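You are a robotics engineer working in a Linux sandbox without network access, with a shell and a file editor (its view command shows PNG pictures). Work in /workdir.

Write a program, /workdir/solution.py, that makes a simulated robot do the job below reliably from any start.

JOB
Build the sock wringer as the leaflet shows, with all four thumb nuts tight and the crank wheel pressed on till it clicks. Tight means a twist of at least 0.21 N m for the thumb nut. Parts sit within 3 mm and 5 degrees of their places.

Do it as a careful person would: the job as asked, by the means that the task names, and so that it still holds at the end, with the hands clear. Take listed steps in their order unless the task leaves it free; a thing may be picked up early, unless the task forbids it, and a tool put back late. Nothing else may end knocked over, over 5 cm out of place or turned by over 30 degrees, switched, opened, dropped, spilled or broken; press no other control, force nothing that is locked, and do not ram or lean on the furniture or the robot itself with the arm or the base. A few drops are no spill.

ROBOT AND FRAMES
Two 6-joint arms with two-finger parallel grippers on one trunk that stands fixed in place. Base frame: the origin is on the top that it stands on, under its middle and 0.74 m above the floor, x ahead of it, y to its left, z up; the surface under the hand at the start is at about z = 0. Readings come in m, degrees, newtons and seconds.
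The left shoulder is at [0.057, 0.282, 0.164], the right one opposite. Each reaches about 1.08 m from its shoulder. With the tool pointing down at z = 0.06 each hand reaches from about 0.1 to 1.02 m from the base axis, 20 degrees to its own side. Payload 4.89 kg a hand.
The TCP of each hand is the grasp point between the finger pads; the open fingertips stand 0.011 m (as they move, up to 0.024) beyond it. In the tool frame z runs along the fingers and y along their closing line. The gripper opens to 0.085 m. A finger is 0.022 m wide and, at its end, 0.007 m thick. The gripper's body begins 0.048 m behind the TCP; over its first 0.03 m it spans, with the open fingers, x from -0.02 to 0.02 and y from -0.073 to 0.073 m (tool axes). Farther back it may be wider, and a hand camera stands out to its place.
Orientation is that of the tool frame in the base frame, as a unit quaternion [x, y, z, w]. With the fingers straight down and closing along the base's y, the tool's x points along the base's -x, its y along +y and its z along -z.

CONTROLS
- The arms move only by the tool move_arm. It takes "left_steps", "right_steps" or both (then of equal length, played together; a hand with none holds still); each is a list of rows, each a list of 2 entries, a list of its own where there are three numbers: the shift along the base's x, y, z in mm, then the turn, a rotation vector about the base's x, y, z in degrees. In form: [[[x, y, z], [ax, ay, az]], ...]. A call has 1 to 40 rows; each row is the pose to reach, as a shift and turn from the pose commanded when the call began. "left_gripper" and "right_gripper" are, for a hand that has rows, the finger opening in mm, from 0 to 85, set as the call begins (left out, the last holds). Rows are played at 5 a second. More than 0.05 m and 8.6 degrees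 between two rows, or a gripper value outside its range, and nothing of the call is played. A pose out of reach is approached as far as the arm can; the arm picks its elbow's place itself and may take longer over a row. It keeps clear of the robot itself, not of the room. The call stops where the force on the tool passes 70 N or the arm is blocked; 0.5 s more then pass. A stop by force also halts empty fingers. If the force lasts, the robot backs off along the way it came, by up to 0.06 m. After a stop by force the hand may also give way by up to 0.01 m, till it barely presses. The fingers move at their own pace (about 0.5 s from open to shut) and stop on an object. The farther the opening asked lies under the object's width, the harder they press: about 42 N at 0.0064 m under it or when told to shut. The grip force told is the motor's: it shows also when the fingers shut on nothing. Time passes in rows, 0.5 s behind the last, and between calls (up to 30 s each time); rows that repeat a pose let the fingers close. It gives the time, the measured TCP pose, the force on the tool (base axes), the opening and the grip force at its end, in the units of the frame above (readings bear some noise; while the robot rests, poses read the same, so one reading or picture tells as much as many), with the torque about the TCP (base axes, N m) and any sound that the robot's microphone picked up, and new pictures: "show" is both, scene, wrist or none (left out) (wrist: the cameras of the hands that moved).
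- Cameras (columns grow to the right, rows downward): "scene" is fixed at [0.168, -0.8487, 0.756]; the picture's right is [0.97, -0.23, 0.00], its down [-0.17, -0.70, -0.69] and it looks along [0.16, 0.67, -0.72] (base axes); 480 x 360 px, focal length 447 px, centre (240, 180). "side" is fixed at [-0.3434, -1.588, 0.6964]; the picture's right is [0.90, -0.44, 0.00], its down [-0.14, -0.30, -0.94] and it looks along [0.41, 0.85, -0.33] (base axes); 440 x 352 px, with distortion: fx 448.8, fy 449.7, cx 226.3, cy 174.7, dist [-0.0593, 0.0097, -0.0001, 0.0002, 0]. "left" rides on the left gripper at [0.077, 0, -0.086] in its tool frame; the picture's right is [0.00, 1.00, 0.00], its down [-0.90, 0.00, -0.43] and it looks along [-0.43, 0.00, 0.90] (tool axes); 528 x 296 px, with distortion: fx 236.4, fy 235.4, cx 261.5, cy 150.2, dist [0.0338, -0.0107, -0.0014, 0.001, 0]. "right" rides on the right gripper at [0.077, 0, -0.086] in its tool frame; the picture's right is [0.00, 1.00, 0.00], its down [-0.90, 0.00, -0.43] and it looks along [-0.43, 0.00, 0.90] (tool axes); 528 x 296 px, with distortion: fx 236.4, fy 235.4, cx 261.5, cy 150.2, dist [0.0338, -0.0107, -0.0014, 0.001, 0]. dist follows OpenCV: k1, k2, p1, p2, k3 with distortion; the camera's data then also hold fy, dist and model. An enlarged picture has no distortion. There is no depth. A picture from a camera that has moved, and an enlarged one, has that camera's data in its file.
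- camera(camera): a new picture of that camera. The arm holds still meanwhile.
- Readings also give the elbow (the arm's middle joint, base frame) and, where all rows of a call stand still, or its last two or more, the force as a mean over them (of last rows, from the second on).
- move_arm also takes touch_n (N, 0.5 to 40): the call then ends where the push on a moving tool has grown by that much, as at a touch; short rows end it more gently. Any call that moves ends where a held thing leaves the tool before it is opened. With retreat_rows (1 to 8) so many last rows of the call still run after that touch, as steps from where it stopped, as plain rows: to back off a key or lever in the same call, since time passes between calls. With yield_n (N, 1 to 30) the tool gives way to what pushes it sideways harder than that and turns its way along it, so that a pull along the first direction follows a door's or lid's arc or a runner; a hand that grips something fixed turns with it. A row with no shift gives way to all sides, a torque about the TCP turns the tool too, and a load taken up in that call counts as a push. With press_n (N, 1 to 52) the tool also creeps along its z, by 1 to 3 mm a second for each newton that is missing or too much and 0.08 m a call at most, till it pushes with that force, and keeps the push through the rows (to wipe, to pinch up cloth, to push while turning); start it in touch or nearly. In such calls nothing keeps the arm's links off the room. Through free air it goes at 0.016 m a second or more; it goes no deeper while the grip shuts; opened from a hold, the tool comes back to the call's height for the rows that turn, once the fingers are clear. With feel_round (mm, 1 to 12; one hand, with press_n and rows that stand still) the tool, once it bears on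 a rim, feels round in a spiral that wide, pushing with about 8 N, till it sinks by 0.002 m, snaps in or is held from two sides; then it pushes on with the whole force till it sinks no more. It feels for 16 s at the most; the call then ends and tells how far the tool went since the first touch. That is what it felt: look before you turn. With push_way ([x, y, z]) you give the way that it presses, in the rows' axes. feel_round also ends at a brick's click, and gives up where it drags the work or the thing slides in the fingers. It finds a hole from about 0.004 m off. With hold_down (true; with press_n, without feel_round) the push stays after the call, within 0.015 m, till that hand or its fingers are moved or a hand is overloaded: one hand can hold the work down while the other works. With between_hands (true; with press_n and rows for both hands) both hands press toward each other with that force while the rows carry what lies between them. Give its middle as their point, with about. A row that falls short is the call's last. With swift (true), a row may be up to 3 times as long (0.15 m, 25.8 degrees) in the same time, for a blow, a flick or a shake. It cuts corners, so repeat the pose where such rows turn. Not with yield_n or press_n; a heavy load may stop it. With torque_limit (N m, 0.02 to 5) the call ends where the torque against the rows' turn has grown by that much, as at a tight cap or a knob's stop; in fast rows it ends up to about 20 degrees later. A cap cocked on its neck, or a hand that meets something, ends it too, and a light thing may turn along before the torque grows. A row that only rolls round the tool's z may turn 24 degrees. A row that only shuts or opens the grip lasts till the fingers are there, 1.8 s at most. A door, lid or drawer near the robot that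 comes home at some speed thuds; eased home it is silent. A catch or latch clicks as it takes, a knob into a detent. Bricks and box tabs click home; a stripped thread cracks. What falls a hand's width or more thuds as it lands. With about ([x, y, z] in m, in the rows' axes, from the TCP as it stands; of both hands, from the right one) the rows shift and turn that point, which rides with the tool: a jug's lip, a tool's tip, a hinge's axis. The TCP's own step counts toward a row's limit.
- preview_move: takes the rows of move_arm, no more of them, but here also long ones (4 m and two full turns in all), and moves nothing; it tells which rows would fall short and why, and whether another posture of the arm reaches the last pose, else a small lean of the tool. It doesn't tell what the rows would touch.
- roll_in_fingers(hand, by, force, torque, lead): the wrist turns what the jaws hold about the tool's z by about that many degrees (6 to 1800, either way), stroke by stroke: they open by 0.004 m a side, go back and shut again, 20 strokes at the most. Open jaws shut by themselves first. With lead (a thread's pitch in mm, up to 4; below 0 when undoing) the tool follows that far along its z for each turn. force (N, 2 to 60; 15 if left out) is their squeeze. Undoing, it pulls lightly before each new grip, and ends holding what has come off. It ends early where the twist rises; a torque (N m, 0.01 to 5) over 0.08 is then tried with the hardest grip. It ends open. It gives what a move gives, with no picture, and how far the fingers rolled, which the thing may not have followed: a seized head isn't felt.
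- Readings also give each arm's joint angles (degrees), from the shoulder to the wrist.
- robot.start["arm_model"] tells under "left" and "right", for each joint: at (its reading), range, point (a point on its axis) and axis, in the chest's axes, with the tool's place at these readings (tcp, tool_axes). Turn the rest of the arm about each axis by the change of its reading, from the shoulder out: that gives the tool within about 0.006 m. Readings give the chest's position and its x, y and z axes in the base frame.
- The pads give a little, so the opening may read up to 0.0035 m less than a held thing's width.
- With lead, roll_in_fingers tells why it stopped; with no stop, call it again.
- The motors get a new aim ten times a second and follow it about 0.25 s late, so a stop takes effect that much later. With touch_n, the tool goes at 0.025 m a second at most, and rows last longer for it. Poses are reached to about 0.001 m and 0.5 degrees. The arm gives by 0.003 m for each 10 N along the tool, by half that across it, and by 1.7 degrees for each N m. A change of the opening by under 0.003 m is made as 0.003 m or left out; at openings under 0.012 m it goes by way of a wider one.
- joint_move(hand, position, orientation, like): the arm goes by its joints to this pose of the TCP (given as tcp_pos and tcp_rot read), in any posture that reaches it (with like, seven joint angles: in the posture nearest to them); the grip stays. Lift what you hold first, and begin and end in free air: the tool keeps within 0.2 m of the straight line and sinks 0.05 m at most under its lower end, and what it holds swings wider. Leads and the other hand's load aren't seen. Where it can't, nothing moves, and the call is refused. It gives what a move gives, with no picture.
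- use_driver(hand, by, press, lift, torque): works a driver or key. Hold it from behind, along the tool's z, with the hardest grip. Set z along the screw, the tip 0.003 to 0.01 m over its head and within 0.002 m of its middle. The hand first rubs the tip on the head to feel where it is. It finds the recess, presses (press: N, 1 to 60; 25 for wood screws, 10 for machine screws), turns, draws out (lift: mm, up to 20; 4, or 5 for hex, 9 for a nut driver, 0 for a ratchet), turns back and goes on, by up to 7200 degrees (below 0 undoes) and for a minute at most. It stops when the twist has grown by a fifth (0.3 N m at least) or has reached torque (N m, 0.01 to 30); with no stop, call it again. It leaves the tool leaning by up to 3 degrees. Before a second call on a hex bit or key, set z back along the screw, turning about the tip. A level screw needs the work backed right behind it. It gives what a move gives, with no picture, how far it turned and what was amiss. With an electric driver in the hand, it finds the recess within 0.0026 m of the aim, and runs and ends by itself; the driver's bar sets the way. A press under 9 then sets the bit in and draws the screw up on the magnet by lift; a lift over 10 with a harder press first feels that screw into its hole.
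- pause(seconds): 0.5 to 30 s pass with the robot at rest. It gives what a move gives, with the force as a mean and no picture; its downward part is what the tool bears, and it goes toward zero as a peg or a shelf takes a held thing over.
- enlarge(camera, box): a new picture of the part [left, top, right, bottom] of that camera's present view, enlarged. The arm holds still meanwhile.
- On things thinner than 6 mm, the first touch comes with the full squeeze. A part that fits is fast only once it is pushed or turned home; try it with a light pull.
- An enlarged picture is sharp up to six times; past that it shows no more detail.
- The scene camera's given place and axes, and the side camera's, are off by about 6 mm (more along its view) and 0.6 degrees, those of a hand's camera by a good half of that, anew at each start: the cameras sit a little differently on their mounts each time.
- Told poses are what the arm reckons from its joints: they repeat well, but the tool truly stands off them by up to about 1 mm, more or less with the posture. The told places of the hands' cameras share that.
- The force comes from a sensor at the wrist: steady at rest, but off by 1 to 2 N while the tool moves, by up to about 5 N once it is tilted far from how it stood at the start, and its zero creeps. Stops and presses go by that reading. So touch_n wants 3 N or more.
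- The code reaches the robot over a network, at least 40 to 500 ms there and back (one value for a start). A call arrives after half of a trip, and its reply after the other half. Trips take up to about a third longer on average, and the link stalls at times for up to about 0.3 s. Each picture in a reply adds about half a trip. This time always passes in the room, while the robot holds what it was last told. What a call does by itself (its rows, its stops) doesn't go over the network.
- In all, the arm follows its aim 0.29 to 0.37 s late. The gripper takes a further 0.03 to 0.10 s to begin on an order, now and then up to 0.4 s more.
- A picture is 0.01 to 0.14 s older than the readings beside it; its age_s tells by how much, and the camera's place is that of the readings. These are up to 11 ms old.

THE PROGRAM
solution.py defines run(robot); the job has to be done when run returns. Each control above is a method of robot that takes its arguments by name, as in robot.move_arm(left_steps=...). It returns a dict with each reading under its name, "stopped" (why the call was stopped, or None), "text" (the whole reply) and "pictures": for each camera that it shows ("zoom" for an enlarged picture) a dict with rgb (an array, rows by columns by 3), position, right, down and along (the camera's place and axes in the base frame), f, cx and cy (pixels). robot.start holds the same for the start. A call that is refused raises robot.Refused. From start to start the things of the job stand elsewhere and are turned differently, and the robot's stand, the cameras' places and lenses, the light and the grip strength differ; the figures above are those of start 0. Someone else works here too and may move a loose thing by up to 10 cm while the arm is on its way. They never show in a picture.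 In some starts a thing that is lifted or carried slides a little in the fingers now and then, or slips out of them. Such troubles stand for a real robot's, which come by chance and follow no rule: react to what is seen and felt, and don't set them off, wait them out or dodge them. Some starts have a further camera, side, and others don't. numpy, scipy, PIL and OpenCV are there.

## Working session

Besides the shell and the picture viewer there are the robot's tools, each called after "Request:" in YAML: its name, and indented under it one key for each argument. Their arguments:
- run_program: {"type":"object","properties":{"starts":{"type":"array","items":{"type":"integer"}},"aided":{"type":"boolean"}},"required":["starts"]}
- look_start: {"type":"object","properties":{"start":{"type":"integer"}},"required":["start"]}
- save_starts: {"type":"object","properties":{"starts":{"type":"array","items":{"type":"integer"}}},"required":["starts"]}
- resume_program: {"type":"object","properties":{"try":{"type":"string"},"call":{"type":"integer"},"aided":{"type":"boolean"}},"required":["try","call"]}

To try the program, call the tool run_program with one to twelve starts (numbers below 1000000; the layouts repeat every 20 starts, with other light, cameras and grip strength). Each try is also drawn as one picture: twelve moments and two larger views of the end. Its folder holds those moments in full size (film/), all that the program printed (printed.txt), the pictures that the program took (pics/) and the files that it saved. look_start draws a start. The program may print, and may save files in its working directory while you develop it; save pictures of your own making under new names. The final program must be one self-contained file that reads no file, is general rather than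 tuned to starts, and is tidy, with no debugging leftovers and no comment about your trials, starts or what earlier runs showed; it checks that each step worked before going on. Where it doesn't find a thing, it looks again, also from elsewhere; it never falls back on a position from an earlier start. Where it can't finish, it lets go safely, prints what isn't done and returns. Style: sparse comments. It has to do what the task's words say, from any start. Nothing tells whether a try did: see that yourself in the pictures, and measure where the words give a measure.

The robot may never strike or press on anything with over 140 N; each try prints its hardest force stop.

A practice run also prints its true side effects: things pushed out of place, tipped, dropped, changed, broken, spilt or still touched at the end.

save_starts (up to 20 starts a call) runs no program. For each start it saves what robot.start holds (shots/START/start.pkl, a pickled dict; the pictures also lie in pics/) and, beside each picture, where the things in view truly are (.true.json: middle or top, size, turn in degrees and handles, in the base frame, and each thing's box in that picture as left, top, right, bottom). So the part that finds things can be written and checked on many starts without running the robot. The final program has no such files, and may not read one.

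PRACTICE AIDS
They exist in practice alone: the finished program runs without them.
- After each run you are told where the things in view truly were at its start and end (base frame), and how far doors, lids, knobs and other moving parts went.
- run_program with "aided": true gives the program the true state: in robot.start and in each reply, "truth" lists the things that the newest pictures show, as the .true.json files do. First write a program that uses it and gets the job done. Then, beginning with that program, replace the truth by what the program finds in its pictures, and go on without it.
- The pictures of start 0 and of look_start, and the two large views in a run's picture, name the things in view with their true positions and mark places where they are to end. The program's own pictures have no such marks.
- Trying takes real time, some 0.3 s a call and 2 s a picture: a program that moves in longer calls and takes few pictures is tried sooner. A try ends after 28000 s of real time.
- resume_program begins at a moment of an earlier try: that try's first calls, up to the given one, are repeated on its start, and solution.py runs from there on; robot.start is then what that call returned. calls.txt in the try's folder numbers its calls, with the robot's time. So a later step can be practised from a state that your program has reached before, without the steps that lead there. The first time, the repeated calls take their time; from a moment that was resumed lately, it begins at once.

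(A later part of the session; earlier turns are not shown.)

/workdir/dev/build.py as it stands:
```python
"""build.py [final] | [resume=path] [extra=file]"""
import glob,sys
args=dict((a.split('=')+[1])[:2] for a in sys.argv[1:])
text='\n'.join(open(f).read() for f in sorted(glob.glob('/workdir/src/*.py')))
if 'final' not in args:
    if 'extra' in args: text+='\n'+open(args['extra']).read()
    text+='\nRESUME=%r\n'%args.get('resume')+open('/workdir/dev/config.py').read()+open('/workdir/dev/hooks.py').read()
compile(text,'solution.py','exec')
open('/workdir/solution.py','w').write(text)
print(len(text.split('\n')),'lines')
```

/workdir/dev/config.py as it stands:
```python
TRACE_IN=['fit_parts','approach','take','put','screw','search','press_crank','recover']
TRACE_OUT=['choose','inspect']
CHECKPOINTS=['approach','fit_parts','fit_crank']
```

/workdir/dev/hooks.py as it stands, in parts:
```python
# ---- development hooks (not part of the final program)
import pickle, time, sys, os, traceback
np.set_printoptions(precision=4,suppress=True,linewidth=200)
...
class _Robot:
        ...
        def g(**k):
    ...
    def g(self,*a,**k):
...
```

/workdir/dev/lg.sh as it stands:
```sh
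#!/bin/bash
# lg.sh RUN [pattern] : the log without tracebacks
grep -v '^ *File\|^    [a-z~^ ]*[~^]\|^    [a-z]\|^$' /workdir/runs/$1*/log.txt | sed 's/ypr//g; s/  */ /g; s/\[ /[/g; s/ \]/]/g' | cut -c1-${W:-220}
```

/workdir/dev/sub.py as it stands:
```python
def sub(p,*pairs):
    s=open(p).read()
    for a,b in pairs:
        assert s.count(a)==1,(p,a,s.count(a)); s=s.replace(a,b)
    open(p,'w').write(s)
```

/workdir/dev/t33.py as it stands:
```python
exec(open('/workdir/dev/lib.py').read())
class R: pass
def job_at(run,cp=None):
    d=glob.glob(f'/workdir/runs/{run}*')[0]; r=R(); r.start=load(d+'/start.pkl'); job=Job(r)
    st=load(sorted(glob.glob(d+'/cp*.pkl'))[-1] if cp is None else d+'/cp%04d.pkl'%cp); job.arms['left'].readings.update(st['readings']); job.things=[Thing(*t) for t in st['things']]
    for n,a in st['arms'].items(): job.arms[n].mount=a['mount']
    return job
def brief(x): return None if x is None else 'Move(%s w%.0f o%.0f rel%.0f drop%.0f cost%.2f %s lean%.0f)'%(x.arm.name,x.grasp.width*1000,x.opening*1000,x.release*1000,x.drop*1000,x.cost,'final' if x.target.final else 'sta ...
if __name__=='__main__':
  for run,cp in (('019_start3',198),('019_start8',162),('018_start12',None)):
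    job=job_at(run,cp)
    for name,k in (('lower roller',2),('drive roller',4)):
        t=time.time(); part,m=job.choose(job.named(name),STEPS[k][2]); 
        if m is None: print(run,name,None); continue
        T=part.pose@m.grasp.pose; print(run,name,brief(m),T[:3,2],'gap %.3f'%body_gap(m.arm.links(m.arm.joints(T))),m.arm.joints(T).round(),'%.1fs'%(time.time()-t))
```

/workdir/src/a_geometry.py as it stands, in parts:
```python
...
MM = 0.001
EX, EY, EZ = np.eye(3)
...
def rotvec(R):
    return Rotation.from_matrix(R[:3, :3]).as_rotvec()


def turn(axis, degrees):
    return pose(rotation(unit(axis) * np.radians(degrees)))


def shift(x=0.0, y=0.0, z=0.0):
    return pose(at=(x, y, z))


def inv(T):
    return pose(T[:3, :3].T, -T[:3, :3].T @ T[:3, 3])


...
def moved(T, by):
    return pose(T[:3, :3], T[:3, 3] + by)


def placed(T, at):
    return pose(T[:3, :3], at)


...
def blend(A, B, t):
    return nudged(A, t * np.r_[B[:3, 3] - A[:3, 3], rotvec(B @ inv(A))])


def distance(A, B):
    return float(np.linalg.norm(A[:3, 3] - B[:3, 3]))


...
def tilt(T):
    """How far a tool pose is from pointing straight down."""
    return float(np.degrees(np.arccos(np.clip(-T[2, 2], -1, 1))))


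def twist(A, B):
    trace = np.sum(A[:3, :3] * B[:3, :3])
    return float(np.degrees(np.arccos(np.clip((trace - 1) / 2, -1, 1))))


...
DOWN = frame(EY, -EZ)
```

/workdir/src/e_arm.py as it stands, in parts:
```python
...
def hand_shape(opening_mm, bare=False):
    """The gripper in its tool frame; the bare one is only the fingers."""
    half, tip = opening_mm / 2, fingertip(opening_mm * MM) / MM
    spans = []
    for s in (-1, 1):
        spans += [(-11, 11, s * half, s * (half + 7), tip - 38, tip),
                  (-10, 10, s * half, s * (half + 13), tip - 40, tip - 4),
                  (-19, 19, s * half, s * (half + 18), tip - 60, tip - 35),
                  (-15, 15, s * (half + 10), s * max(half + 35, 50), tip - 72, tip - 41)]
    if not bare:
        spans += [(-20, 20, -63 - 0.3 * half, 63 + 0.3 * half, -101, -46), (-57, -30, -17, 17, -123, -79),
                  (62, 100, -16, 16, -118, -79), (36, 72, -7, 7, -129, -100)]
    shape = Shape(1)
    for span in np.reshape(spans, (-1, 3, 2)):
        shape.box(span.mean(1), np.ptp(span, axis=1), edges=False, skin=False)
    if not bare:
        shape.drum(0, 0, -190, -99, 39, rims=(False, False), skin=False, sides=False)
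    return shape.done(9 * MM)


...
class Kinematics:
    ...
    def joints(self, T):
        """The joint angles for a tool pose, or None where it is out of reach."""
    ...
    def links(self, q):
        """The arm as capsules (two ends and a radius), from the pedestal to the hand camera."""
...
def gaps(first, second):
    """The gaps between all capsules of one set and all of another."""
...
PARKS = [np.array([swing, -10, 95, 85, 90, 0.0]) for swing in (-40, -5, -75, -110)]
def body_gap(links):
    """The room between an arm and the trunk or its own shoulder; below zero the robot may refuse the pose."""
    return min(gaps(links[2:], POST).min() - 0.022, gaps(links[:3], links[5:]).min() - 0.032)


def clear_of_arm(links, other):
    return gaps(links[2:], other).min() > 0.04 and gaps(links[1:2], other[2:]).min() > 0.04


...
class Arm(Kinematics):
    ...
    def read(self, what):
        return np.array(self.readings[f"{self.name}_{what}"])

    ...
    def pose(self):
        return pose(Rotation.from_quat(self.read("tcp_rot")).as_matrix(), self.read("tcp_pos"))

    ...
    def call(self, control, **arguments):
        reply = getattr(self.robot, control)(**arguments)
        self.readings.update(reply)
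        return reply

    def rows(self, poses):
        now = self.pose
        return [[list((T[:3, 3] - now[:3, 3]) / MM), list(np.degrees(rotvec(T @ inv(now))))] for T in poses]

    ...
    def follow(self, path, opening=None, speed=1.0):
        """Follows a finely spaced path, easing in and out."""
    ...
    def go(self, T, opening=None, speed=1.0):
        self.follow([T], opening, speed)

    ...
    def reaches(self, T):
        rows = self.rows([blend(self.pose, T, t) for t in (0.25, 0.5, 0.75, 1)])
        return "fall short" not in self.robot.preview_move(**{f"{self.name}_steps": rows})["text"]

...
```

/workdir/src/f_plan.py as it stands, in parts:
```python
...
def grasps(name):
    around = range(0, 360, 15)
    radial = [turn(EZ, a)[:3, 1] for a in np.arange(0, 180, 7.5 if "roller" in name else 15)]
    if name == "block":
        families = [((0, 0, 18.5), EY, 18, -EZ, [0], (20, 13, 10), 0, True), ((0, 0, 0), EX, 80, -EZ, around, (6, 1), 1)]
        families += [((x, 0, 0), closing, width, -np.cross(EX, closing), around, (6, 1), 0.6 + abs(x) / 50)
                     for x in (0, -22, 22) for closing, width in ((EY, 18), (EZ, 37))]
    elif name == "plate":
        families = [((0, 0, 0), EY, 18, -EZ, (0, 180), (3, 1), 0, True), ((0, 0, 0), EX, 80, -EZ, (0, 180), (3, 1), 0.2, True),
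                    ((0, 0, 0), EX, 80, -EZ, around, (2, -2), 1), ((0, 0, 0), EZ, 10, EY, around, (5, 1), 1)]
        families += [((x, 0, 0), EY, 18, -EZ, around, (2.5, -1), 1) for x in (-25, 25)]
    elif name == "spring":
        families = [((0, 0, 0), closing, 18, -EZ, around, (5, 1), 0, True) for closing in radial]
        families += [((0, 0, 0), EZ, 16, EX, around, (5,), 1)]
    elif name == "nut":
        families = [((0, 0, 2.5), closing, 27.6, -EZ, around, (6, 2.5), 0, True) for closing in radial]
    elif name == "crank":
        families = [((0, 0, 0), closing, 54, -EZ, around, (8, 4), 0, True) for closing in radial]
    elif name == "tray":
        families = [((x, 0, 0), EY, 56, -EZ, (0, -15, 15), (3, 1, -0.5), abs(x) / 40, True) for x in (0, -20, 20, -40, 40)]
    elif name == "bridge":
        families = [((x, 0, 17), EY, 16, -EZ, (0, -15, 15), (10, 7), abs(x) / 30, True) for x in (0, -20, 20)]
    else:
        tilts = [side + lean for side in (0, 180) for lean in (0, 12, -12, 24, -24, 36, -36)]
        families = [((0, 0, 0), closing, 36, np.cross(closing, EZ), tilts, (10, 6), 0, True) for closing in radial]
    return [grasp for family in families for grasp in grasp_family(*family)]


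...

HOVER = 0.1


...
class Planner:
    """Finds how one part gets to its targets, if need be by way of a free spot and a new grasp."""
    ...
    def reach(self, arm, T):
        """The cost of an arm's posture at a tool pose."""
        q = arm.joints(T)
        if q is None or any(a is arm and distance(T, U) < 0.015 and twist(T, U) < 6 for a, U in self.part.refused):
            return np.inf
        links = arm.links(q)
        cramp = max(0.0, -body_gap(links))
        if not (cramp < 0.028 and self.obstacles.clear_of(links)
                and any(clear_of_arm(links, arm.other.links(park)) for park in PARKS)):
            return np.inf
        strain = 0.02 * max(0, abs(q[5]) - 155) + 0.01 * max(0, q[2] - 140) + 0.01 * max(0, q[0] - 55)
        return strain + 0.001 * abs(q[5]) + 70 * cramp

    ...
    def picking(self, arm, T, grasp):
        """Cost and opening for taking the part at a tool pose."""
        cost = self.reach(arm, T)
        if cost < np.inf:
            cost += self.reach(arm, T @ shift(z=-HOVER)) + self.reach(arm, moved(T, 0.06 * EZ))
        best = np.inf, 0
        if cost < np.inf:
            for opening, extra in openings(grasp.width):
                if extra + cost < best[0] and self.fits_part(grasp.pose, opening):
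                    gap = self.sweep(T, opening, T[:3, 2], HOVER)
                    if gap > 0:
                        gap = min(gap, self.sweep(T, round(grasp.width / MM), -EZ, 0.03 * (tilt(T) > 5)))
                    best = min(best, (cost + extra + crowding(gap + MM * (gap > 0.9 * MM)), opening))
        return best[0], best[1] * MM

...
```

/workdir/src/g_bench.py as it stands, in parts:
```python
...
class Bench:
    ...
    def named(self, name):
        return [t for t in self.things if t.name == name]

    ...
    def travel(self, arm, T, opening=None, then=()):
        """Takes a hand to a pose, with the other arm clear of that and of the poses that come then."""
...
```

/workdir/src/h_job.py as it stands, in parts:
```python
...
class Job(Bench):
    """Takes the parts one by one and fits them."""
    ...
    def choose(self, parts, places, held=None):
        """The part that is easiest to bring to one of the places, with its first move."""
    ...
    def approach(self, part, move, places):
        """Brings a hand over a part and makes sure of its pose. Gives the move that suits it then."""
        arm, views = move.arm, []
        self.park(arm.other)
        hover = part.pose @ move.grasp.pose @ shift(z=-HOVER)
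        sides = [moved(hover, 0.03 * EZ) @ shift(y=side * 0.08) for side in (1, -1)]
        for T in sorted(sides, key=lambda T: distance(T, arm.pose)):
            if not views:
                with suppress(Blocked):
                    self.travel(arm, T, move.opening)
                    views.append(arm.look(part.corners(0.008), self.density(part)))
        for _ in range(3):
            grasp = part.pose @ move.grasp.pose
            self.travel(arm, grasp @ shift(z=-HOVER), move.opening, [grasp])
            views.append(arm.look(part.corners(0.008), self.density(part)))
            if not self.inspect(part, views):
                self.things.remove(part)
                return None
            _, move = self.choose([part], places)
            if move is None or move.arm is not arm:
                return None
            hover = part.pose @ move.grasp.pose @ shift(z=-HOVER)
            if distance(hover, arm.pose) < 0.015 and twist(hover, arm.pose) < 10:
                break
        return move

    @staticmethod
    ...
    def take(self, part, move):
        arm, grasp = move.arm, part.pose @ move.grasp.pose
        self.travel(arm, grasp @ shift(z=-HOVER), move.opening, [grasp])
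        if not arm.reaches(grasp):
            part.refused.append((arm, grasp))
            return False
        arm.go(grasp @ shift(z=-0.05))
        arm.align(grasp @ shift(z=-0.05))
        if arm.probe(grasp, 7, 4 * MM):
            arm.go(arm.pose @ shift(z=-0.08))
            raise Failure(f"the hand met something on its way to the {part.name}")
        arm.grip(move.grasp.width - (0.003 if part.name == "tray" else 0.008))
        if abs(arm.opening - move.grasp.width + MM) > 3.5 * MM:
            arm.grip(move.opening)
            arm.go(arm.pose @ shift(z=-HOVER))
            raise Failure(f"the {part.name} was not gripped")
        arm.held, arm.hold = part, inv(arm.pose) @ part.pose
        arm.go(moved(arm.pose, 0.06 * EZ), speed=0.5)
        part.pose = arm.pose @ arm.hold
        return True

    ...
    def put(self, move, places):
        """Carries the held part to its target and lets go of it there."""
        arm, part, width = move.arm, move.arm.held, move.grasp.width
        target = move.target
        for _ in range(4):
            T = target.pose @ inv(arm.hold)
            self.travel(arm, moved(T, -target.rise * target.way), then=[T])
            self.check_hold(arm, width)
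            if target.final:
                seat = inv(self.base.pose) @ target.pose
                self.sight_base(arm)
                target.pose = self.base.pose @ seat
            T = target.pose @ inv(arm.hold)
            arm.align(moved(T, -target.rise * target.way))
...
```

```bash
cd /workdir; cat > dev/t34.py <<'EOF'
exec(open('/workdir/dev/t33.py').read().split("if __name__")[0])
job=job_at('019_start3',198); part=job.named('lower roller')[0]; P=Planner(job.arms.values(),part,job.things,[])
for arm in job.arms.values():
  for pitch in (0,-12,12,-24,24,-36,36):
    row=[]
    for roll in (-7.5,0,7.5,15,22.5):
        best=None
        for flip in (90,-90):
            T=placed(turn(EY,roll)@turn(EX,pitch)@turn(EZ,flip)@DOWN,part.pose[:3,3])@shift(z=-.01); out=[]
            for U in (T,T@shift(z=-HOVER),moved(T,.06*EZ)):
                q=arm.joints(U)
                out.append('IK' if q is None else '%d%s'%(body_gap(arm.links(q))*1000,'' if any(clear_of_arm(arm.links(q),arm.other.links(p)) for p in PARKS) else 'A'))
            row.append('/'.join(out).ljust(12))
    print(arm.name[0],'%3d'%pitch,' '.join(row))
EOF
python3 dev/t34.py
```

```text
r   0 IK/IK/IK     IK/IK/IK     IK/-92/-97   IK/-92/-97   IK/-22/-41   IK/-22/-44   -10/15/-19   -13/15/-19   3/42/-3      3/42/-3     
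r -12 IK/IK/IK     IK/IK/IK     IK/-37/-47   IK/-37/-49   IK/-6/-27    IK/-6/-27    -9/20/-11    -9/20/-11    2/45/2       2/45/2      
r  12 IK/IK/IK     IK/IK/IK     IK/-52/-72   IK/-52/-75   -30/-14/-46  -68/-14/-52  -15/15/-25   -32/15/-25   0/41/-8      -2/41/-8    
r -24 IK/-35/IK    IK/-35/IK    IK/-13/-28   IK/-13/-28   IK/8/-18     IK/8/-18     -8/30/-8     -8/30/-8     2/50/3       2/50/3      
r  24 IK/-80/IK    IK/-80/-95   -63/-43/-68  -111/-43/-68 -32/-11/-47  -73/-11/-48  -15/16/-29   -40/16/-29   -2/39/-12    -10/39/-12  
r -36 IK/-6/IK     IK/-6/IK     IK/7/-24     IK/7/-24     IK/22/-15    IK/22/-15    -6/38/-6     -6/38/-6     3/55/3       3/55/3      
r  36 IK/IK/IK     -119/-48/-74 IK/IK/IK     -93/-26/-58  -25/-4/-43   -65/-4/-43   -11/17/-29   -37/17/-29   -1/36/-15    -11/36/-15  
l   0 -18A/-17A/-14A -18A/-17A/-14A -5A/-2A/-3A  -5A/-2A/-3A  7A/13A/8A    7A/13A/8A    19A/30A/20A  19A/30A/20A  31A/IK/32A   31A/IK/32A  
l -12 -1A/18A/6A   -1A/18A/6A   10A/29A/16A  10A/29A/16A  22A/40A/26A  22A/40A/26A  33A/53/36A   33A/53/36A   45A/66/46A   45A/66/46A  
l  12 -37A/IK/IK   -37A/IK/IK   IK/IK/IK     IK/IK/IK     IK/IK/IK     IK/IK/IK     IK/IK/IK     IK/IK/IK     IK/IK/IK     IK/IK/IK    
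l -24 11A/44A/21A  11A/44A/21A  23A/53A/31A  23A/53A/31A  34A/62A/40A  34A/62A/40A  44A/72/49A   44A/72/49A   55A/83/58A   55A/83/58A  
l  24 IK/IK/IK     IK/IK/IK     IK/IK/IK     IK/IK/IK     IK/IK/IK     IK/IK/IK     IK/IK/IK     IK/IK/IK     IK/IK/IK     IK/IK/IK    
l -36 20A/57A/30A  20A/57A/30A  31A/66A/39A  31A/66A/39A  41A/75A/48A  41A/75A/48A  52A/85/57A   52A/85/57A   62A/95/65A   62A/95/65A  
l  36 IK/IK/IK     IK/IK/IK     IK/IK/IK     IK/IK/IK     IK/IK/IK     IK/IK/IK     IK/IK/IK     IK/IK/IK     IK/IK/IK     IK/IK/IK    
```

```bash
cd /workdir; cat > dev/t34.py <<'EOF'
exec(open('/workdir/dev/t33.py').read().split("if __name__")[0])
job=job_at('019_start3',198); part=job.named('lower roller')[0]
arm=job.arms['left']
for y in (-.425,-.375):
  for pitch in (0,-12,-24,-36):
    row=[]
    for roll in (0,7.5,15):
            T=placed(turn(EY,roll)@turn(EX,pitch)@turn(EZ,90)@DOWN,(.222,y,.026))@shift(z=-.01); L=arm.links(arm.joints(T))
            G=[gaps(L[2:],arm.other.links(p)) for p in PARKS]; k=np.argmax([g.min() for g in G]); i,j=np.unravel_index(G[k].argmin(),G[k].shape)
            row.append('body %3d arm %3d park%d %d-%d'%(body_gap(L)*1000,G[k].min()*1000,k,i+2,j))
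    print(y,'%3d'%pitch,' | '.join(row))
EOF
python3 dev/t34.py
```

```text
-0.425   0 body  -5 arm   1 park1 8-0 | body   7 arm  11 park1 8-0 | body  19 arm  23 park1 8-0
-0.425 -12 body  10 arm   1 park1 8-0 | body  22 arm  12 park1 8-0 | body  34 arm  23 park1 8-0
-0.425 -24 body  23 arm   4 park1 8-0 | body  34 arm  14 park1 8-0 | body  45 arm  24 park1 8-0
-0.425 -36 body  31 arm   8 park1 8-0 | body  42 arm  17 park1 8-0 | body  52 arm  26 park1 8-0
-0.375   0 body  12 arm   9 park1 8-0 | body  23 arm  19 park1 8-0 | body  35 arm  30 park1 8-0
-0.375 -12 body  29 arm  16 park1 8-0 | body  39 arm  26 park1 8-0 | body  49 arm  36 park1 8-0
-0.375 -24 body  41 arm  25 park1 8-0 | body  51 arm  31 park1 8-1 | body  60 arm  38 park1 8-1
-0.375 -36 body  48 arm  28 park1 8-1 | body  58 arm  33 park1 8-1 | body  67 arm  39 park1 8-1
```

```bash
cd /workdir; cat > dev/x4.py <<'EOF'
def run(robot):
    job=Job(robot); arm=job.arms['right']; f=open('res.txt','w')
    for flip in (90,-90):
      job.travel(arm,placed(turn(EY,15)@turn(EZ,flip)@DOWN,(.222,-.425,.026))@shift(z=-.12),0.042)
      for y in (-.425,-.375):
        for pitch in (0,-12,-24):
          row=[]
          for roll in (7.5,11,15,19):
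            T=placed(turn(EY,roll)@turn(EX,pitch)@turn(EZ,flip)@DOWN,(.222,y,.026))@shift(z=-.01)
            for U in (T,moved(T,.02*EZ)):
                t=robot.r.preview_move(right_steps=arm.rows([T@shift(z=-.1),T@shift(z=-.05),U]))['text']; q=arm.joints(U)
                row.append(('%4s'%('IK' if q is None else '%d'%(body_gap(arm.links(q))*1000)))+(':%s'%t.split('short by ')[-1][2:5] if 'fall short' in t else ':ok '))
          print(flip,y,'%3d'%pitch,' '.join(row),file=f)
EOF
python3 dev/build.py resume=/workdir/runs/019_start3/cp0198.pkl extra=dev/x4.py
```

```text
1908 lines
```

Request:
resume_program:
  try: "019_start3"
  call: 198

```text
start 3: the program ran to its end; ended at 329 s after 99 calls; force stops 0; side effects: none; picture: runs/020_start3/film.png
truly, at the start (base frame, m): wringer base middle [0.38, -0.153, 0.069], turned 118.0 degrees; bearing block middle [0.486, 0.26, 0.027], turned -169.0 degrees; rubber spring middle [0.45, 0.016, 0.008], turned 176.0 degrees; bearing block middle [0.445, 0.182, 0.027], turned -90.0 degrees; rubber spring middle [0.282, 0.235, 0.016], turned -112.0 degrees; bearing block middle [0.445, 0.128, 0.027], turned -90.0 degrees; rubber spring middle [0.417, 0.031, 0.016], turned 101.0 degrees; bearing block middle [0.445, 0.074, 0.027], turned -90.0 degrees; rubber spring middle [0.383, 0.294, 0.008], turned 176.0 degrees; keeper plate middle [0.357, 0.19, 0.013], turned 19.0 degrees; keeper plate middle [0.345, 0.095, 0.013], turned 0.0 degrees; lower roller middle [0.222, -0.425, 0.026], turned -180.0 degrees; drive roller middle [0.29, -0.433, 0.026], turned -180.0 degrees; top bridge middle [0.378, -0.425, 0.019], turned -90.0 degrees; drip tray middle [0.477, -0.385, 0.013], turned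 -90.0 degrees; thumb nut middle [0.223, 0.245, 0.016], turned -90.0 degrees
truly, at the end (base frame, m): wringer base middle [0.38, -0.153, 0.069], turned 118.0 degrees; bearing block middle [0.486, 0.26, 0.027], turned -170.0 degrees; bearing block middle [0.342, -0.082, 0.035], turned -62.0 degrees; bearing block middle [0.419, -0.222, 0.035], turned -62.0 degrees; bearing block middle [0.445, 0.074, 0.027], turned -90.0 degrees; keeper plate middle [0.357, 0.19, 0.013], turned 18.0 degrees; keeper plate middle [0.345, 0.095, 0.013], turned 0.0 degrees; lower roller middle [0.222, -0.425, 0.026], turned -180.0 degrees; drive roller middle [0.29, -0.433, 0.026], turned -180.0 degrees; top bridge middle [0.378, -0.425, 0.019], turned -90.0 degrees; drip tray middle [0.381, -0.152, 0.021], turned -62.0 degrees; thumb nut middle [0.223, 0.245, 0.016], turned -90.0 degrees; thumb nut middle [0.139, 0.281, 0.008], turned -160.0 degrees; thumb nut middle [0.171, 0.223, 0.008], turned 15.0 degrees; crank wheel middle [0.473, -0.54, 0.032], turned 138.0 degrees; roller board middle [0.35, -0.435, 0.007], turned -90.0 degrees
calls 201 sim 323 real 25 cpu 1
```

```bash
cd /workdir; cat runs/020*/res.txt
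```

```text
90 -0.425   0   IK:005  -33:005  -18:018  -25:ok   -10:003  -16:ok    -2:ok    -8:ok 
90 -0.425 -12   IK:039   IK:019   IK:025  -15:008   -8:009   -8:ok    -2:ok    -2:ok 
90 -0.425 -24   IK:037   IK:021   IK:023  -13:008   -7:008   -7:ok    -1:043   -1:043
90 -0.375   0   IK:038  -38:038  -22:033  -30:022  -15:ok   -22:ok    -7:ok   -13:ok 
90 -0.375 -12   IK:02   -16:ok    -4:006  -11:ok     1:ok    -4:ok     7:ok     1:ok 
90 -0.375 -24   -1:005    1:ok     5:ok     5:ok    10:03    10:03    15:016   15:016
-90 -0.425   0   IK:023  -49:023  -28:018  -33:015  -12:ok   -16:ok    -2:ok    -8:ok 
-90 -0.425 -12   IK:036   IK:018   IK:023  -15:005   -8:006   -8:ok    -2:ok    -2:ok 
-90 -0.425 -24   IK:034   IK:019   IK:022  -13:007   -7:006   -7:ok    -1:049   -1:049
-90 -0.375   0   IK:036  -38:036  -22:01   -30:019  -15:ok   -22:ok    -7:ok   -13:ok 
-90 -0.375 -12   IK:019  -16:ok    -4:005  -11:ok     1:ok    -4:ok     7:ok     1:ok 
-90 -0.375 -24   -1:003    1:ok     5:ok     5:ok    10:04    10:04    15:017   15:017
```

```bash
cd /workdir; python3 - <<'EOF'
exec(open('dev/sub.py').read())
sub('src/f_plan.py',("np.arange(0, 180, 7.5 if \"roller\" in name else 15)","np.arange(0, 180, 3.75 if \"roller\" in name else 15)"),
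("(0, 12, -12, 24, -24, 36, -36)]","(0, 12, -12, 24, -24)]"),
("twist(T, U) < 6 for","twist(T, U) < 3 for"),
("self.reach(arm, moved(T, 0.06 * EZ))","self.reach(arm, moved(T, LIFT * EZ))"),
("-EZ, 0.03 * (tilt(T) > 5))","-EZ, LIFT * (tilt(T) > 5))"),
("HOVER = 0.1\n","HOVER, LIFT = 0.1, 0.025\n"))
sub('src/e_arm.py',("(-15, 15, s * (half + 10), s * max(half + 35, 50), tip - 72, tip - 41)]","(-15, 15, s * (half + 10), s * (half + 25), tip - 72, tip - 41),\n                  (-15, 15, s * (half + 25), s * max(half + 34, 50), tip - 72, tip - 45)]"))
sub('src/h_job.py',("""        self.travel(arm, grasp @ shift(z=-HOVER), move.opening, [grasp])
        if not arm.reaches(grasp):
            part.refused.append((arm, grasp))
            return False
        arm.go(grasp @ shift(z=-0.05))""","""        arm.go(grasp @ shift(z=-0.05), move.opening)"""),
("""        arm.go(moved(arm.pose, 0.06 * EZ), speed=0.5)
""","""        lifted = moved(arm.pose, LIFT * EZ)
        arm.follow([lifted, lifted @ shift(z=-0.045)], speed=0.4)
"""),
("""            _, move = self.choose([part], places)
            if move is None or move.arm is not arm:
                return None
            hover = part.pose @ move.grasp.pose @ shift(z=-HOVER)
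            if distance(hover, arm.pose) < 0.015 and twist(hover, arm.pose) < 10:
                break
        return move
""","""            for _ in range(10):
                _, move = self.choose([part], places)
                if move is None or move.arm is not arm:
                    return None
                grasp = part.pose @ move.grasp.pose
                if twist(grasp, arm.pose) > 40 or arm.reaches(grasp):
                    break
                part.refused.append((arm, grasp))
            if distance(grasp @ shift(z=-HOVER), arm.pose) < 0.03 and twist(grasp, arm.pose) < 16:
                return move
        return None
"""),("for _ in range(3):\n            grasp = part.pose","for _ in range(4):\n            grasp = part.pose"))
sub('src/e_arm.py',("rows = self.rows([blend(self.pose, T, t) for t in (0.25, 0.5, 0.75, 1)])","rows = self.rows([T @ shift(z=-back) for back in (0.1, 0.05, 0.02, 0)])"))
EOF
python3 dev/t33.py; python3 dev/build.py
```

```text
019_start3 lower roller Move(right w36 o48 rel48 drop0 cost2.38 final lean4) [-0.3214 -0.     -0.9469] gap -0.003 [-34. -28. 156. 112. 100.  57.] 2.6s
019_start3 drive roller Move(left w36 o48 rel48 drop0 cost0.77 final lean0) [ 0. -0. -1.] gap 0.021 [ 66.  63.  37. 101.  90. -24.] 0.8s
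019_start8 lower roller Move(right w36 o48 rel48 drop0 cost1.79 final lean12) [-0.2526 -0.2086 -0.9448] gap 0.003 [ -9. -26. 156. 117. 104. -99.] 1.8s
019_start8 drive roller Move(right w36 o48 rel48 drop0 cost0.85 final lean0) [-0.1305 -0.0003 -0.9914] gap 0.035 [ -20.  -21.  154.  127.   93. -110.] 1.1s
018_start12 lower roller Move(left w36 o48 rel48 drop0 cost0.86 final lean0) [ 0.  0. -1.] gap 0.054 [ 66.  40.  83. 123.  90. -24.] 0.8s
018_start12 drive roller Move(right w36 o48 rel48 drop0 cost0.69 final lean0) [-0.1305 -0.     -0.9914] gap 0.064 [  2. -13. 150. 129.  90. -88.] 0.6s
1896 lines
```

Request:
run_program:
  starts: [3,8,13,1]

```text
start 3: the program ran to its end; ended at 429 s after 288 calls; force stops 0; side effects: none; picture: runs/021_start3/film.png
truly, at the start (base frame, m): wringer base middle [0.38, -0.153, 0.069], turned 118.0 degrees; bearing block middle [0.486, 0.26, 0.027], turned -169.0 degrees; rubber spring middle [0.45, 0.016, 0.008], turned 176.0 degrees; bearing block middle [0.445, 0.182, 0.027], turned -90.0 degrees; rubber spring middle [0.282, 0.235, 0.016], turned -112.0 degrees; bearing block middle [0.445, 0.128, 0.027], turned -90.0 degrees; rubber spring middle [0.417, 0.031, 0.016], turned 101.0 degrees; bearing block middle [0.445, 0.074, 0.027], turned -90.0 degrees; rubber spring middle [0.383, 0.294, 0.008], turned 176.0 degrees; keeper plate middle [0.357, 0.19, 0.013], turned 19.0 degrees; keeper plate middle [0.345, 0.095, 0.013], turned 0.0 degrees; lower roller middle [0.222, -0.425, 0.026], turned -180.0 degrees; drive roller middle [0.29, -0.433, 0.026], turned -180.0 degrees; top bridge middle [0.378, -0.425, 0.019], turned -90.0 degrees; drip tray middle [0.477, -0.385, 0.013], turned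 -90.0 degrees; thumb nut middle [0.223, 0.245, 0.016], turned -90.0 degrees
truly, at the end (base frame, m): wringer base middle [0.38, -0.153, 0.069], turned 118.0 degrees; bearing block middle [0.419, -0.223, 0.072], turned -62.0 degrees; rubber spring middle [0.45, 0.016, 0.008], turned 176.0 degrees; bearing block middle [0.342, -0.082, 0.035], turned -61.0 degrees; rubber spring middle [0.282, 0.235, 0.016], turned -112.0 degrees; bearing block middle [0.419, -0.223, 0.035], turned -62.0 degrees; rubber spring middle [0.417, 0.031, 0.016], turned 101.0 degrees; bearing block middle [0.343, -0.083, 0.072], turned -62.0 degrees; rubber spring middle [0.383, 0.294, 0.008], turned 176.0 degrees; keeper plate middle [0.357, 0.19, 0.013], turned 19.0 degrees; keeper plate middle [0.345, 0.095, 0.013], turned 0.0 degrees; lower roller middle [0.381, -0.154, 0.046], turned 29.0 degrees; drive roller middle [0.29, -0.433, 0.026], turned -180.0 degrees; top bridge middle [0.378, -0.425, 0.019], turned -90.0 degrees; drip tray middle [0.381, -0.152, 0.021], turned -62.0 degrees; thumb nut middle [0.223, 0.245, 0.016], turned -90.0 degrees
solution.py:1812: UserWarning: Gimbal lock detected. Setting third angle to zero since it is not possible to uniquely determine all angles.
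  if isinstance(x,(tuple,list)): return '['+', '.join(_brief(y) for y in x)+']' if x and isinstance(x[0],(Thing,Fit,str)) else '..'
solution.py:1818: UserWarning: Gimbal lock detected. Setting third angle to zero since it is not possible to uniquely determine all angles.
  if enter: log(name,*map(_brief,a)); _S['depth']+=1
CRASH Blocked('no clear way was found') File "solution.py", line 1429, in travel
calls 288 sim 428 real 626 cpu 117

start 8: the program ran to its end; ended at 874 s after 614 calls; force stops 0; side effects: wr nut3 is still touched; picture: runs/021_start8/film.png
truly, at the start (base frame, m): wringer base middle [0.368, -0.097, 0.069], turned 69.0 degrees; bearing block middle [0.453, 0.321, 0.027], turned -97.0 degrees; rubber spring middle [0.301, 0.317, 0.016], turned 118.0 degrees; bearing block middle [0.417, 0.227, 0.027], turned 83.0 degrees; rubber spring middle [0.493, 0.254, 0.016], turned 164.0 degrees; bearing block middle [0.445, 0.178, 0.027], turned -90.0 degrees; rubber spring middle [0.483, 0.071, 0.008], turned 144.0 degrees; bearing block middle [0.422, 0.081, 0.027], turned 139.0 degrees; rubber spring middle [0.279, 0.118, 0.016], turned -90.0 degrees; keeper plate middle [0.322, 0.235, 0.013], turned -104.0 degrees; keeper plate middle [0.345, 0.145, 0.013], turned 0.0 degrees; lower roller middle [0.222, -0.375, 0.026], turned 180.0 degrees; drive roller middle [0.29, -0.383, 0.026], turned 180.0 degrees; top bridge middle [0.378, -0.375, 0.019], turned -90.0 degrees; drip tray middle [0.477, -0.335, 0.013], turned -90.0 degrees; thumb nut middle [0.241, 0.287, 0.016], turned 66.0 degrees
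truly, at the end (base frame, m): wringer base middle [0.368, -0.097, 0.069], turned 69.0 degrees; bearing block middle [0.396, -0.022, 0.034], turned -111.0 degrees; rubber spring middle [0.424, -0.032, 0.108], turned 79.0 degrees; bearing block middle [0.34, -0.172, 0.034], turned 69.0 degrees; rubber spring middle [0.37, -0.012, 0.108], turned 78.0 degrees; bearing block middle [0.339, -0.172, 0.071], turned -111.0 degrees; rubber spring middle [0.312, -0.161, 0.108], turned -176.0 degrees; bearing block middle [0.397, -0.021, 0.071], turned 69.0 degrees; rubber spring middle [0.366, -0.182, 0.108], turned -155.0 degrees; keeper plate middle [0.397, -0.021, 0.095], turned -111.0 degrees; keeper plate middle [0.34, -0.171, 0.095], turned -112.0 degrees; lower roller middle [0.367, -0.097, 0.046], turned -21.0 degrees; drive roller middle [0.365, -0.104, 0.083], turned 159.0 degrees; top bridge middle [0.368, -0.097, 0.127], turned -111.0 degrees; drip tray middle [0.369, -0.096, 0.023], turned -111.0 degrees; thumb nut middle [0.241, 0.287, 0.016], turned 66.0 degrees
calls 614 sim 874 real 1306 cpu 145

start 13: the program ran to its end; ended at 465 s after 325 calls; force stops 0; side effects: wr block2 is still touched; picture: runs/021_start13/film.png
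truly, at the start (base frame, m): wringer base middle [0.377, -0.132, 0.069], turned -97.0 degrees; bearing block middle [0.41, 0.243, 0.027], turned -143.0 degrees; rubber spring middle [0.341, 0.177, 0.016], turned -56.0 degrees; bearing block middle [0.445, 0.182, 0.027], turned -90.0 degrees; rubber spring middle [0.343, 0.297, 0.008], turned -180.0 degrees; bearing block middle [0.445, 0.128, 0.027], turned -90.0 degrees; rubber spring middle [0.333, 0.234, 0.016], turned -29.0 degrees; bearing block middle [0.448, 0.064, 0.027], turned -2.0 degrees; rubber spring middle [0.279, 0.068, 0.016], turned -90.0 degrees; keeper plate middle [0.473, 0.277, 0.013], turned 6.0 degrees; keeper plate middle [0.345, 0.095, 0.013], turned 0.0 degrees; lower roller middle [0.222, -0.425, 0.026], turned 180.0 degrees; drive roller middle [0.29, -0.433, 0.026], turned 180.0 degrees; top bridge middle [0.378, -0.425, 0.019], turned -90.0 degrees; drip tray middle [0.477, -0.385, 0.013], turned -90.0 degrees; thumb nut middle [0.155, 0.265, 0.008], turned 167.0 degrees
truly, at the end (base frame, m): wringer base middle [0.377, -0.132, 0.069], turned -97.0 degrees; bearing block middle [0.387, -0.053, 0.035], turned -97.0 degrees; rubber spring middle [0.341, 0.177, 0.016], turned -56.0 degrees; bearing block middle [0.368, -0.212, 0.035], turned -97.0 degrees; rubber spring middle [0.343, 0.297, 0.008], turned -180.0 degrees; bearing block middle [0.367, -0.211, 0.169], turned -97.0 degrees; rubber spring middle [0.333, 0.234, 0.016], turned -29.0 degrees; bearing block middle [0.386, -0.053, 0.072], turned 84.0 degrees; rubber spring middle [0.279, 0.068, 0.016], turned -90.0 degrees; keeper plate middle [0.473, 0.277, 0.013], turned 6.0 degrees; keeper plate middle [0.345, 0.095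, 0.013], turned 0.0 degrees; lower roller middle [0.377, -0.134, 0.046], turned 173.0 degrees; drive roller middle [0.291, -0.433, 0.026], turned -180.0 degrees; top bridge middle [0.378, -0.425, 0.019], turned -90.0 degrees; drip tray middle [0.377, -0.132, 0.021], turned -97.0 degrees; thumb nut middle [0.155, 0.265, 0.008], turned 167.0 degrees
CRASH Failure('the block did not go down') File "solution.py", line 1714, in put
calls 325 sim 465 real 725 cpu 118

start 1: the program ran to its end; ended at 383 s after 278 calls; force stops 0; side effects: none; picture: runs/021_start1/film.png
truly, at the start (base frame, m): wringer base middle [0.389, -0.146, 0.069], turned 89.0 degrees; bearing block middle [0.425, 0.279, 0.027], turned -128.0 degrees; rubber spring middle [0.293, 0.136, 0.016], turned -120.0 degrees; bearing block middle [0.457, 0.195, 0.027], turned -68.0 degrees; rubber spring middle [0.294, 0.186, 0.016], turned 93.0 degrees; bearing block middle [0.413, 0.132, 0.027], turned 106.0 degrees; rubber spring middle [0.362, 0.293, 0.008], turned -178.0 degrees; bearing block middle [0.445, 0.074, 0.027], turned -90.0 degrees; rubber spring middle [0.33, 0.012, 0.008], turned 8.0 degrees; keeper plate middle [0.319, 0.264, 0.013], turned -5.0 degrees; keeper plate middle [0.345, 0.095, 0.013], turned 0.0 degrees; lower roller middle [0.222, -0.425, 0.026], turned 180.0 degrees; drive roller middle [0.29, -0.433, 0.026], turned 180.0 degrees; top bridge middle [0.378, -0.425, 0.019], turned -90.0 degrees; drip tray middle [0.477, -0.385, 0.013], turned -90.0 degrees; thumb nut middle [0.05, 0.129, 0.008], turned 19.0 degrees
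truly, at the end (base frame, m): wringer base middle [0.389, -0.146, 0.069], turned 89.0 degrees; bearing block middle [0.387, -0.226, 0.072], turned -91.0 degrees; rubber spring middle [0.293, 0.136, 0.016], turned -120.0 degrees; bearing block middle [0.386, -0.227, 0.035], turned -91.0 degrees; rubber spring middle [0.294, 0.186, 0.016], turned 93.0 degrees; bearing block middle [0.392, -0.067, 0.072], turned 89.0 degrees; rubber spring middle [0.362, 0.293, 0.008], turned -178.0 degrees; bearing block middle [0.391, -0.067, 0.035], turned -91.0 degrees; rubber spring middle [0.33, 0.012, 0.008], turned 8.0 degrees; keeper plate middle [0.319, 0.264, 0.013], turned -5.0 degrees; keeper plate middle [0.345, 0.095, 0.013], turned 0.0 degrees; lower roller middle [0.388, -0.146, 0.046], turned -1.0 degrees; drive roller middle [0.29, -0.433, 0.026], turned 180.0 degrees; top bridge middle [0.378, -0.425, 0.019], turned -90.0 degrees; drip tray middle [0.389, -0.146, 0.021], turned -92.0 degrees; thumb nut middle [0.05, 0.129, 0.008], turned 19.0 degrees
solution.py:1812: UserWarning: Gimbal lock detected. Setting third angle to zero since it is not possible to uniquely determine all angles.
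  if isinstance(x,(tuple,list)): return '['+', '.join(_brief(y) for y in x)+']' if x and isinstance(x[0],(Thing,Fit,str)) else '..'
solution.py:1818: UserWarning: Gimbal lock detected. Setting third angle to zero since it is not possible to uniquely determine all angles.
  if enter: log(name,*map(_brief,a)); _S['depth']+=1
CRASH Blocked('no clear way was found') File "solution.py", line 1429, in travel
calls 278 sim 383 real 603 cpu 120
```

```bash
cd /workdir; sed -i 's/^import pickle, time, sys, os, traceback/import pickle, time, sys, os, traceback, warnings\nwarnings.filterwarnings("ignore",message="Gimbal")/' dev/hooks.py; W=150 dev/lg.sh 021_start8 | grep 'bottom\|verify\|check_hold\|!!\| at [0-9]\|preview' | sed 's/^ *[0-9]* [0-9.]* //; s/fit //; s/\(bottom 0.[0-9]\{4\}\)[0-9]*/\1/' | tr '\n' '|' | sed 's/|check_hold/\n/g; s/ r\[[^]]*\]|/|/g' | cut -c1-330; echo; for s in 3 1; do W=200 dev/lg.sh 021_start$s | tail -9 | head -5; done; W=170 dev/lg.sh 021_start13 | tail -42 | grep -v text | head -24
```

```text
check_hold tray [10] sup 0.79 n64 d[-0.8 -0.35 0.65] r[0.04 -0.27 -0.22]
 tray [12] sup 0.89 n64 d[-0.06 -0.17 0.28]|verify tray [14] sup 0.99 n66 d[0.5 -0.02 1.77] r[-1.4 -3.6 0.32]
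 block [17] sup 0.90 n116 d[-0.08 0.17 0.1]|at 140 d[-1.14 0.71 -124.12]|at 128 d[-1.3 -0.28 -112.72]|bottom 0.1245 d[-0.77 0.93 -108.72]|verify block [19] sup 0.93 n97 d[-0.49 -0.28 0.71] r[0.05 0.02 -0.04]
 block [22] sup 0.91 n117 d[-0.41 0.55 -0.12]|at 140 d[0.24 0.92 -123.88]|at 128 d[0.16 0.82 -112.28]|at 120 d[0.25 0.17 -104.08]|verify block [24] sup 0.89 n105 d[-0.78 0.45 0.47] r[0.02 0.01 -0.05]
 lower roller [27] sup 0.91 n75 d[-0.09 -0.35 -0.4]|verify lower roller [29] sup 0.90 n122 d[-0.24 -1.06 -0.22] r[0.93 2.34 0.08]
 block [32] sup 0.87 n117 d[-0.4 0.62 -0.28]|at 140 d[-0.44 1.11 -86.88]|at 128 d[-0.26 -0.69 -75.48]|bottom 0.1247 d[-0.6 -0.55 -71.98]|verify block [34] sup 0.89 n112 d[-1.3 0.05 0.84] r[0.24 0.6 -0.03]
 block [37] sup 0.89 n116 d[-0.34 0.11 0.33]|at 140 d[0.4 -0.91 -87.39]|at 128 d[-0.18 -0.32 -74.99]|bottom 0.1241 d[0.48 0.45 -71.29]|verify block [39] sup 0.86 n113 d[-1.82 1.25 0.68] r[0.06 0.89 0.23]
 drive roller [42] sup 0.92 n67 d[0.06 -0.81 -0.55]|verify drive roller [44] sup 0.86 n104 d[0.1 -0.69 0.57] r[-0.36 0.15 -0.38]
 plate [47] sup 0.68 n118 d[-1.8 0.35 1.96]|at 140 d[0.18 -0.8 -50.51]|at 128 d[-1.11 0.16 -38.31]|bottom 0.1224 d[-0.05 0.66 -32.61]|verify plate [49] sup 0.73 n91 d[0.5 0.06 -1.75] r[3.7 -1.8 -0.06]
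 plate [52] sup 0.72 n112 d[-1.18 -0.13 1.12]|at 140 d[0.24 0.03 -49.84]|bottom 0.1328 d[-0.4 0.18 -43.04]|verify plate [54] sup 0.94 n75 d[0.8 0.1 -1.58] r[-2.58 0.96 -0.02]
 spring [57] sup 0.47 n38 d[-1.12 0. 0.81]|at 140 d[-0.14 0.18 -39.99]|bottom 0.1379 d[-0.34 0.05 -37.99]|verify spring [59] sup 0.74 n42 d[-1.19 -1.24 -0.88] r[-0.22 -0.46 -5.04]
 spring [62] sup 0.49 n35 d[-0.86 -0.19 1.01]|at 140 d[0.27 -0.33 -39.25]|at 128 d[0.2 -0.25 -28.36]|at 120 d[0.32 -0.02 -19.76]|verify spring [64] sup 0.80 n44 d[0.17 -0.05 -2.15] r[-0.01 0.07 -5.13]
 spring [68] sup 0.38 n37 d[-1.22 -0.17 0.07]|at 140 d[-0.24 0.21 -40.52]|bottom 0.1350 d[-0.11 0.02 -35.12]|bottom 0.1243 d[-0.66 0.31 -24.43]|verify spring [70] sup 0.76 n39 d[0.8 -0.84 -1.22] r[0.4 -0.39 -6.78]
 spring [73] sup 0.32 n39 d[-0.36 -0.1 0.41]|at 140 d[10.37 -0.43 -38.65]|at 128 d[7.59 -0.36 -27.8]|bottom 0.1237 d[7.17 0.39 -22.72]|verify spring [75] sup 0.85 n32 d[-0.73 -0.27 -1.] r[-1.84 2.24 4.4]
 bridge [78] sup 0.66 n139 d[-0.18 -0.43 -0.18]|at 140 d[-0.21 -0.83 -24.12]|bottom 0.1346 d[-0.01 0.36 -18.92]|verify bridge [80] sup 0.81 n226 d[0.27 1.26 -1.42] r[0.22 -0.15 0.21]
 nut [83] sup 0.42 n67 d[-0.3 0.55 -0.12]|

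 288 428.1 choose -> [drive roller[289.5 -425.3 25.9] [-90. 90. -0.], Move(left w36 o48 rel48 drop0 cost0.77 final lean0 at [380.5 -153.1 82.8] [-61.5 90. 0.])] 0.7s
 288 428.1 approach drive roller[289.5 -425.3 25.9] [-90. 90. -0.] Move(left w36 o48 rel48 drop0 cost0.77 final lean0 at [380.5 -153.1 82.8] [-61.5 90. 0.]) ..
 288 428.1 !! travel left [369.5 -425.3 169.1] [90. 0. 180.] a pose is out of reach
 288 428.1 !! travel left [209.5 -425.3 169.1] [90. 0. 180.] no clear way was found
 288 428.1 !! travel left [289.5 -425.3 139.1] [90. 0. 180.] no clear way was found
/workdir/runs/021_start13/log.txt: 322 457.4 at 120 d[-0.29 -0.64 -66.63] r[0.16 -0.27 -0.11]
/workdir/runs/021_start13/log.txt: 323 461.3 > move_arm left 16 {'touch_n': 12} p [368.2 -212.5 105.2] F [-1.7, 1.8, 9.6] M [0.13, 0.01, 0.0] o 0.018 26.3 | 
/workdir/runs/021_start13/log.txt: 324 462.6 > move_arm left 10 {'touch_n': 4} p [368.1 -212.4 105.3] F [-0.5, -0.1, 1.1] M [0.01, -0.06, 0.0] o 0.018 26.7 | stopped in row 3 (left hand): the force on
/workdir/runs/021_start13/log.txt: 324 462.6 text: left joints allow a turn about the tool's z of: [220.0, -120.0] / stopped in row 3 (left hand): the force on the tool changed by as much as was asked
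/workdir/runs/021_start13/log.txt: 325 465.3 !! put Failure the block did not go down
 272 398.4 > move_arm left 10 {'touch_n': 4} p [368.1 -212.6 105.2] F [-0.5, 0.3, 1.2] M [-0.01, -0.06, 0.0] o 0.018 25.7 | stopped in row 3 (left hand): the force on the
 277 403.8 fit check_hold block [37] sup 0.90 n118 d[0.03 0.13 -0.22] r[-0.06 -0.09 -0.04]
 282 405.1 fit sight_base base [38] sup 0.84 n161 d[-0.31 -0.03 -0.] r[-0. -0. -0.15]
 282 405.1 fit sight_base base [38] sup 0.83 n160 d[0.01 -0.01 -0.03] r[-0.01 -0.01 -0.01]
 286 412.0 > move_arm left 5 {'touch_n': 5} p [368.1 -212.2 181.] F [-0.3, 0.1, -0.7] M [0.0, -0.04, 0.0] o 0.018 25.8 | 
 286 412.0 at 140 d[0.8 0.21 -87.14] r[-0.25 0.27 -0.22]
 287 413.9 > move_arm left 5 {'touch_n': 5} p [368.1 -212.1 168.8] F [-0.1, -0.1, 0.0] M [0.02, -0.01, 0.0] o 0.018 25.6 | 
 287 413.9 at 128 d[0.72 0.27 -74.94] r[-0.25 0.27 -0.22]
 288 415.5 > move_arm left 4 {'touch_n': 5} p [367.8 -212.1 161.7] F [-0.2, 0.2, -0.4] M [-0.02, -0.02, -0.01] o 0.018 25.6 | 
 288 415.5 at 120 d[0.51 -0.45 -67.85] r[0.3 -0.11 0.24]
 289 419.7 > move_arm left 16 {'touch_n': 12} p [368.4 -212.2 105.3] F [-0.7, 0.4, 1.1] M [-0.01, -0.1, 0.0] o 0.018 26.1 | stopped in row 16 (left hand): the force on th
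 294 425.0 fit check_hold block [39] sup 0.90 n118 d[-0.04 -0.05 -0.26] r[-0.05 0. -0.04]
 299 426.4 fit sight_base base [40] sup 0.85 n171 d[-0.1 -0.12 0.] r[-0. -0. 0.03]
 299 426.4 fit sight_base base [40] sup 0.85 n170 d[-0.01 -0.01 0.12] r[-0.01 -0.02 -0.01]
 303 433.3 > move_arm left 5 {'touch_n': 5} p [368.5 -212.1 180.7] F [-0.5, 0.4, -0.2] M [-0.05, -0.06, -0.01] o 0.018 26.0 | 
 303 433.3 at 140 d[0.28 0.25 -86.96] r[-0.18 0.27 0.23]
 304 435.1 > move_arm left 5 {'touch_n': 5} p [368.4 -211.9 169.2] F [-0.5, -0.1, -0.1] M [0.01, -0.06, 0.0] o 0.018 24.9 | 
 304 435.1 at 128 d[-0.19 -0.31 -75.46] r[0.37 -0.11 0.23]
 305 436.6 > move_arm left 4 {'touch_n': 5} p [367.5 -211.9 161.] F [-0.1, 0.2, -0.3] M [-0.02, -0.02, 0.0] o 0.018 25.7 | 
 305 436.6 at 120 d[1.13 0.3 -67.25] r[-0.18 0.27 -0.23]
 306 440.6 > move_arm left 16 {'touch_n': 12} p [368. -212.4 105.1] F [-1.2, 2.2, 10.8] M [0.14, 0.04, 0.0] o 0.018 26.2 | 
 307 441.8 > move_arm left 10 {'touch_n': 4} p [368.3 -212.6 105.1] F [-0.2, 0.7, 1.1] M [0.0, -0.03, -0.01] o 0.018 26.2 | stopped in row 3 (left hand): the force on the
 312 447.2 fit check_hold block [41] sup 0.89 n117 d[0.03 -0. 0.39] r[-0.08 0.07 0.12]
 317 448.5 fit sight_base base [42] sup 0.83 n159 d[-0.09 0.1 -0.] r[0. 0. -0.01]
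```

```bash
cd /workdir; cat > dev/x5.py <<'EOF'
def run(robot):
    job=Job(robot); arm=job.arms['left']; f=open('res.txt','w'); S=dict(aim=arm.pose)
    def mv(T,n,label,still=1,**o):
        A=S['aim']; P=[blend(A,T,(i+1)/n) for i in range(n)]+[T]*still
        arm.call('move_arm',left_steps=[[list((U[:3,3]-A[:3,3])/MM),list(np.degrees(rotvec(U@inv(A))))] for U in P],**o); S['aim']=T
        e=lambda:np.round(np.r_[(arm.pose[:3,3]-T[:3,3])*1000,np.degrees(rotvec(arm.pose@inv(T)))],2)
        a=e(); arm.call('pause',seconds=.5); b=e(); arm.call('pause',seconds=1.5); print(label.ljust(9),a,b,e()[:3],np.round(arm.angles-arm.joints(T),1),file=f)
    for H in (placed(turn(EZ,7)@DOWN,(.35,.05,.27)),placed(turn(EZ,-80)@DOWN,(.4,.3,.27))):
        mv(H,16,'big')
        for d in ((1,0,0),(0,1,0),(-1,-1,0),(0,0,-12),(0,0,-12),(0,0,-8),(0,0,32),(0,0,-12),(.5,0,-12),(0,.5,-8),(0,0,-40)):
            mv(moved(S['aim'],np.array(d)*MM),5 if abs(d[2])<20 else 10,str(d).replace(' ',''),0,**(dict(touch_n=5) if d[2]<0 else {}))
EOF
python3 dev/build.py extra=dev/x5.py
```

```text
1909 lines
```

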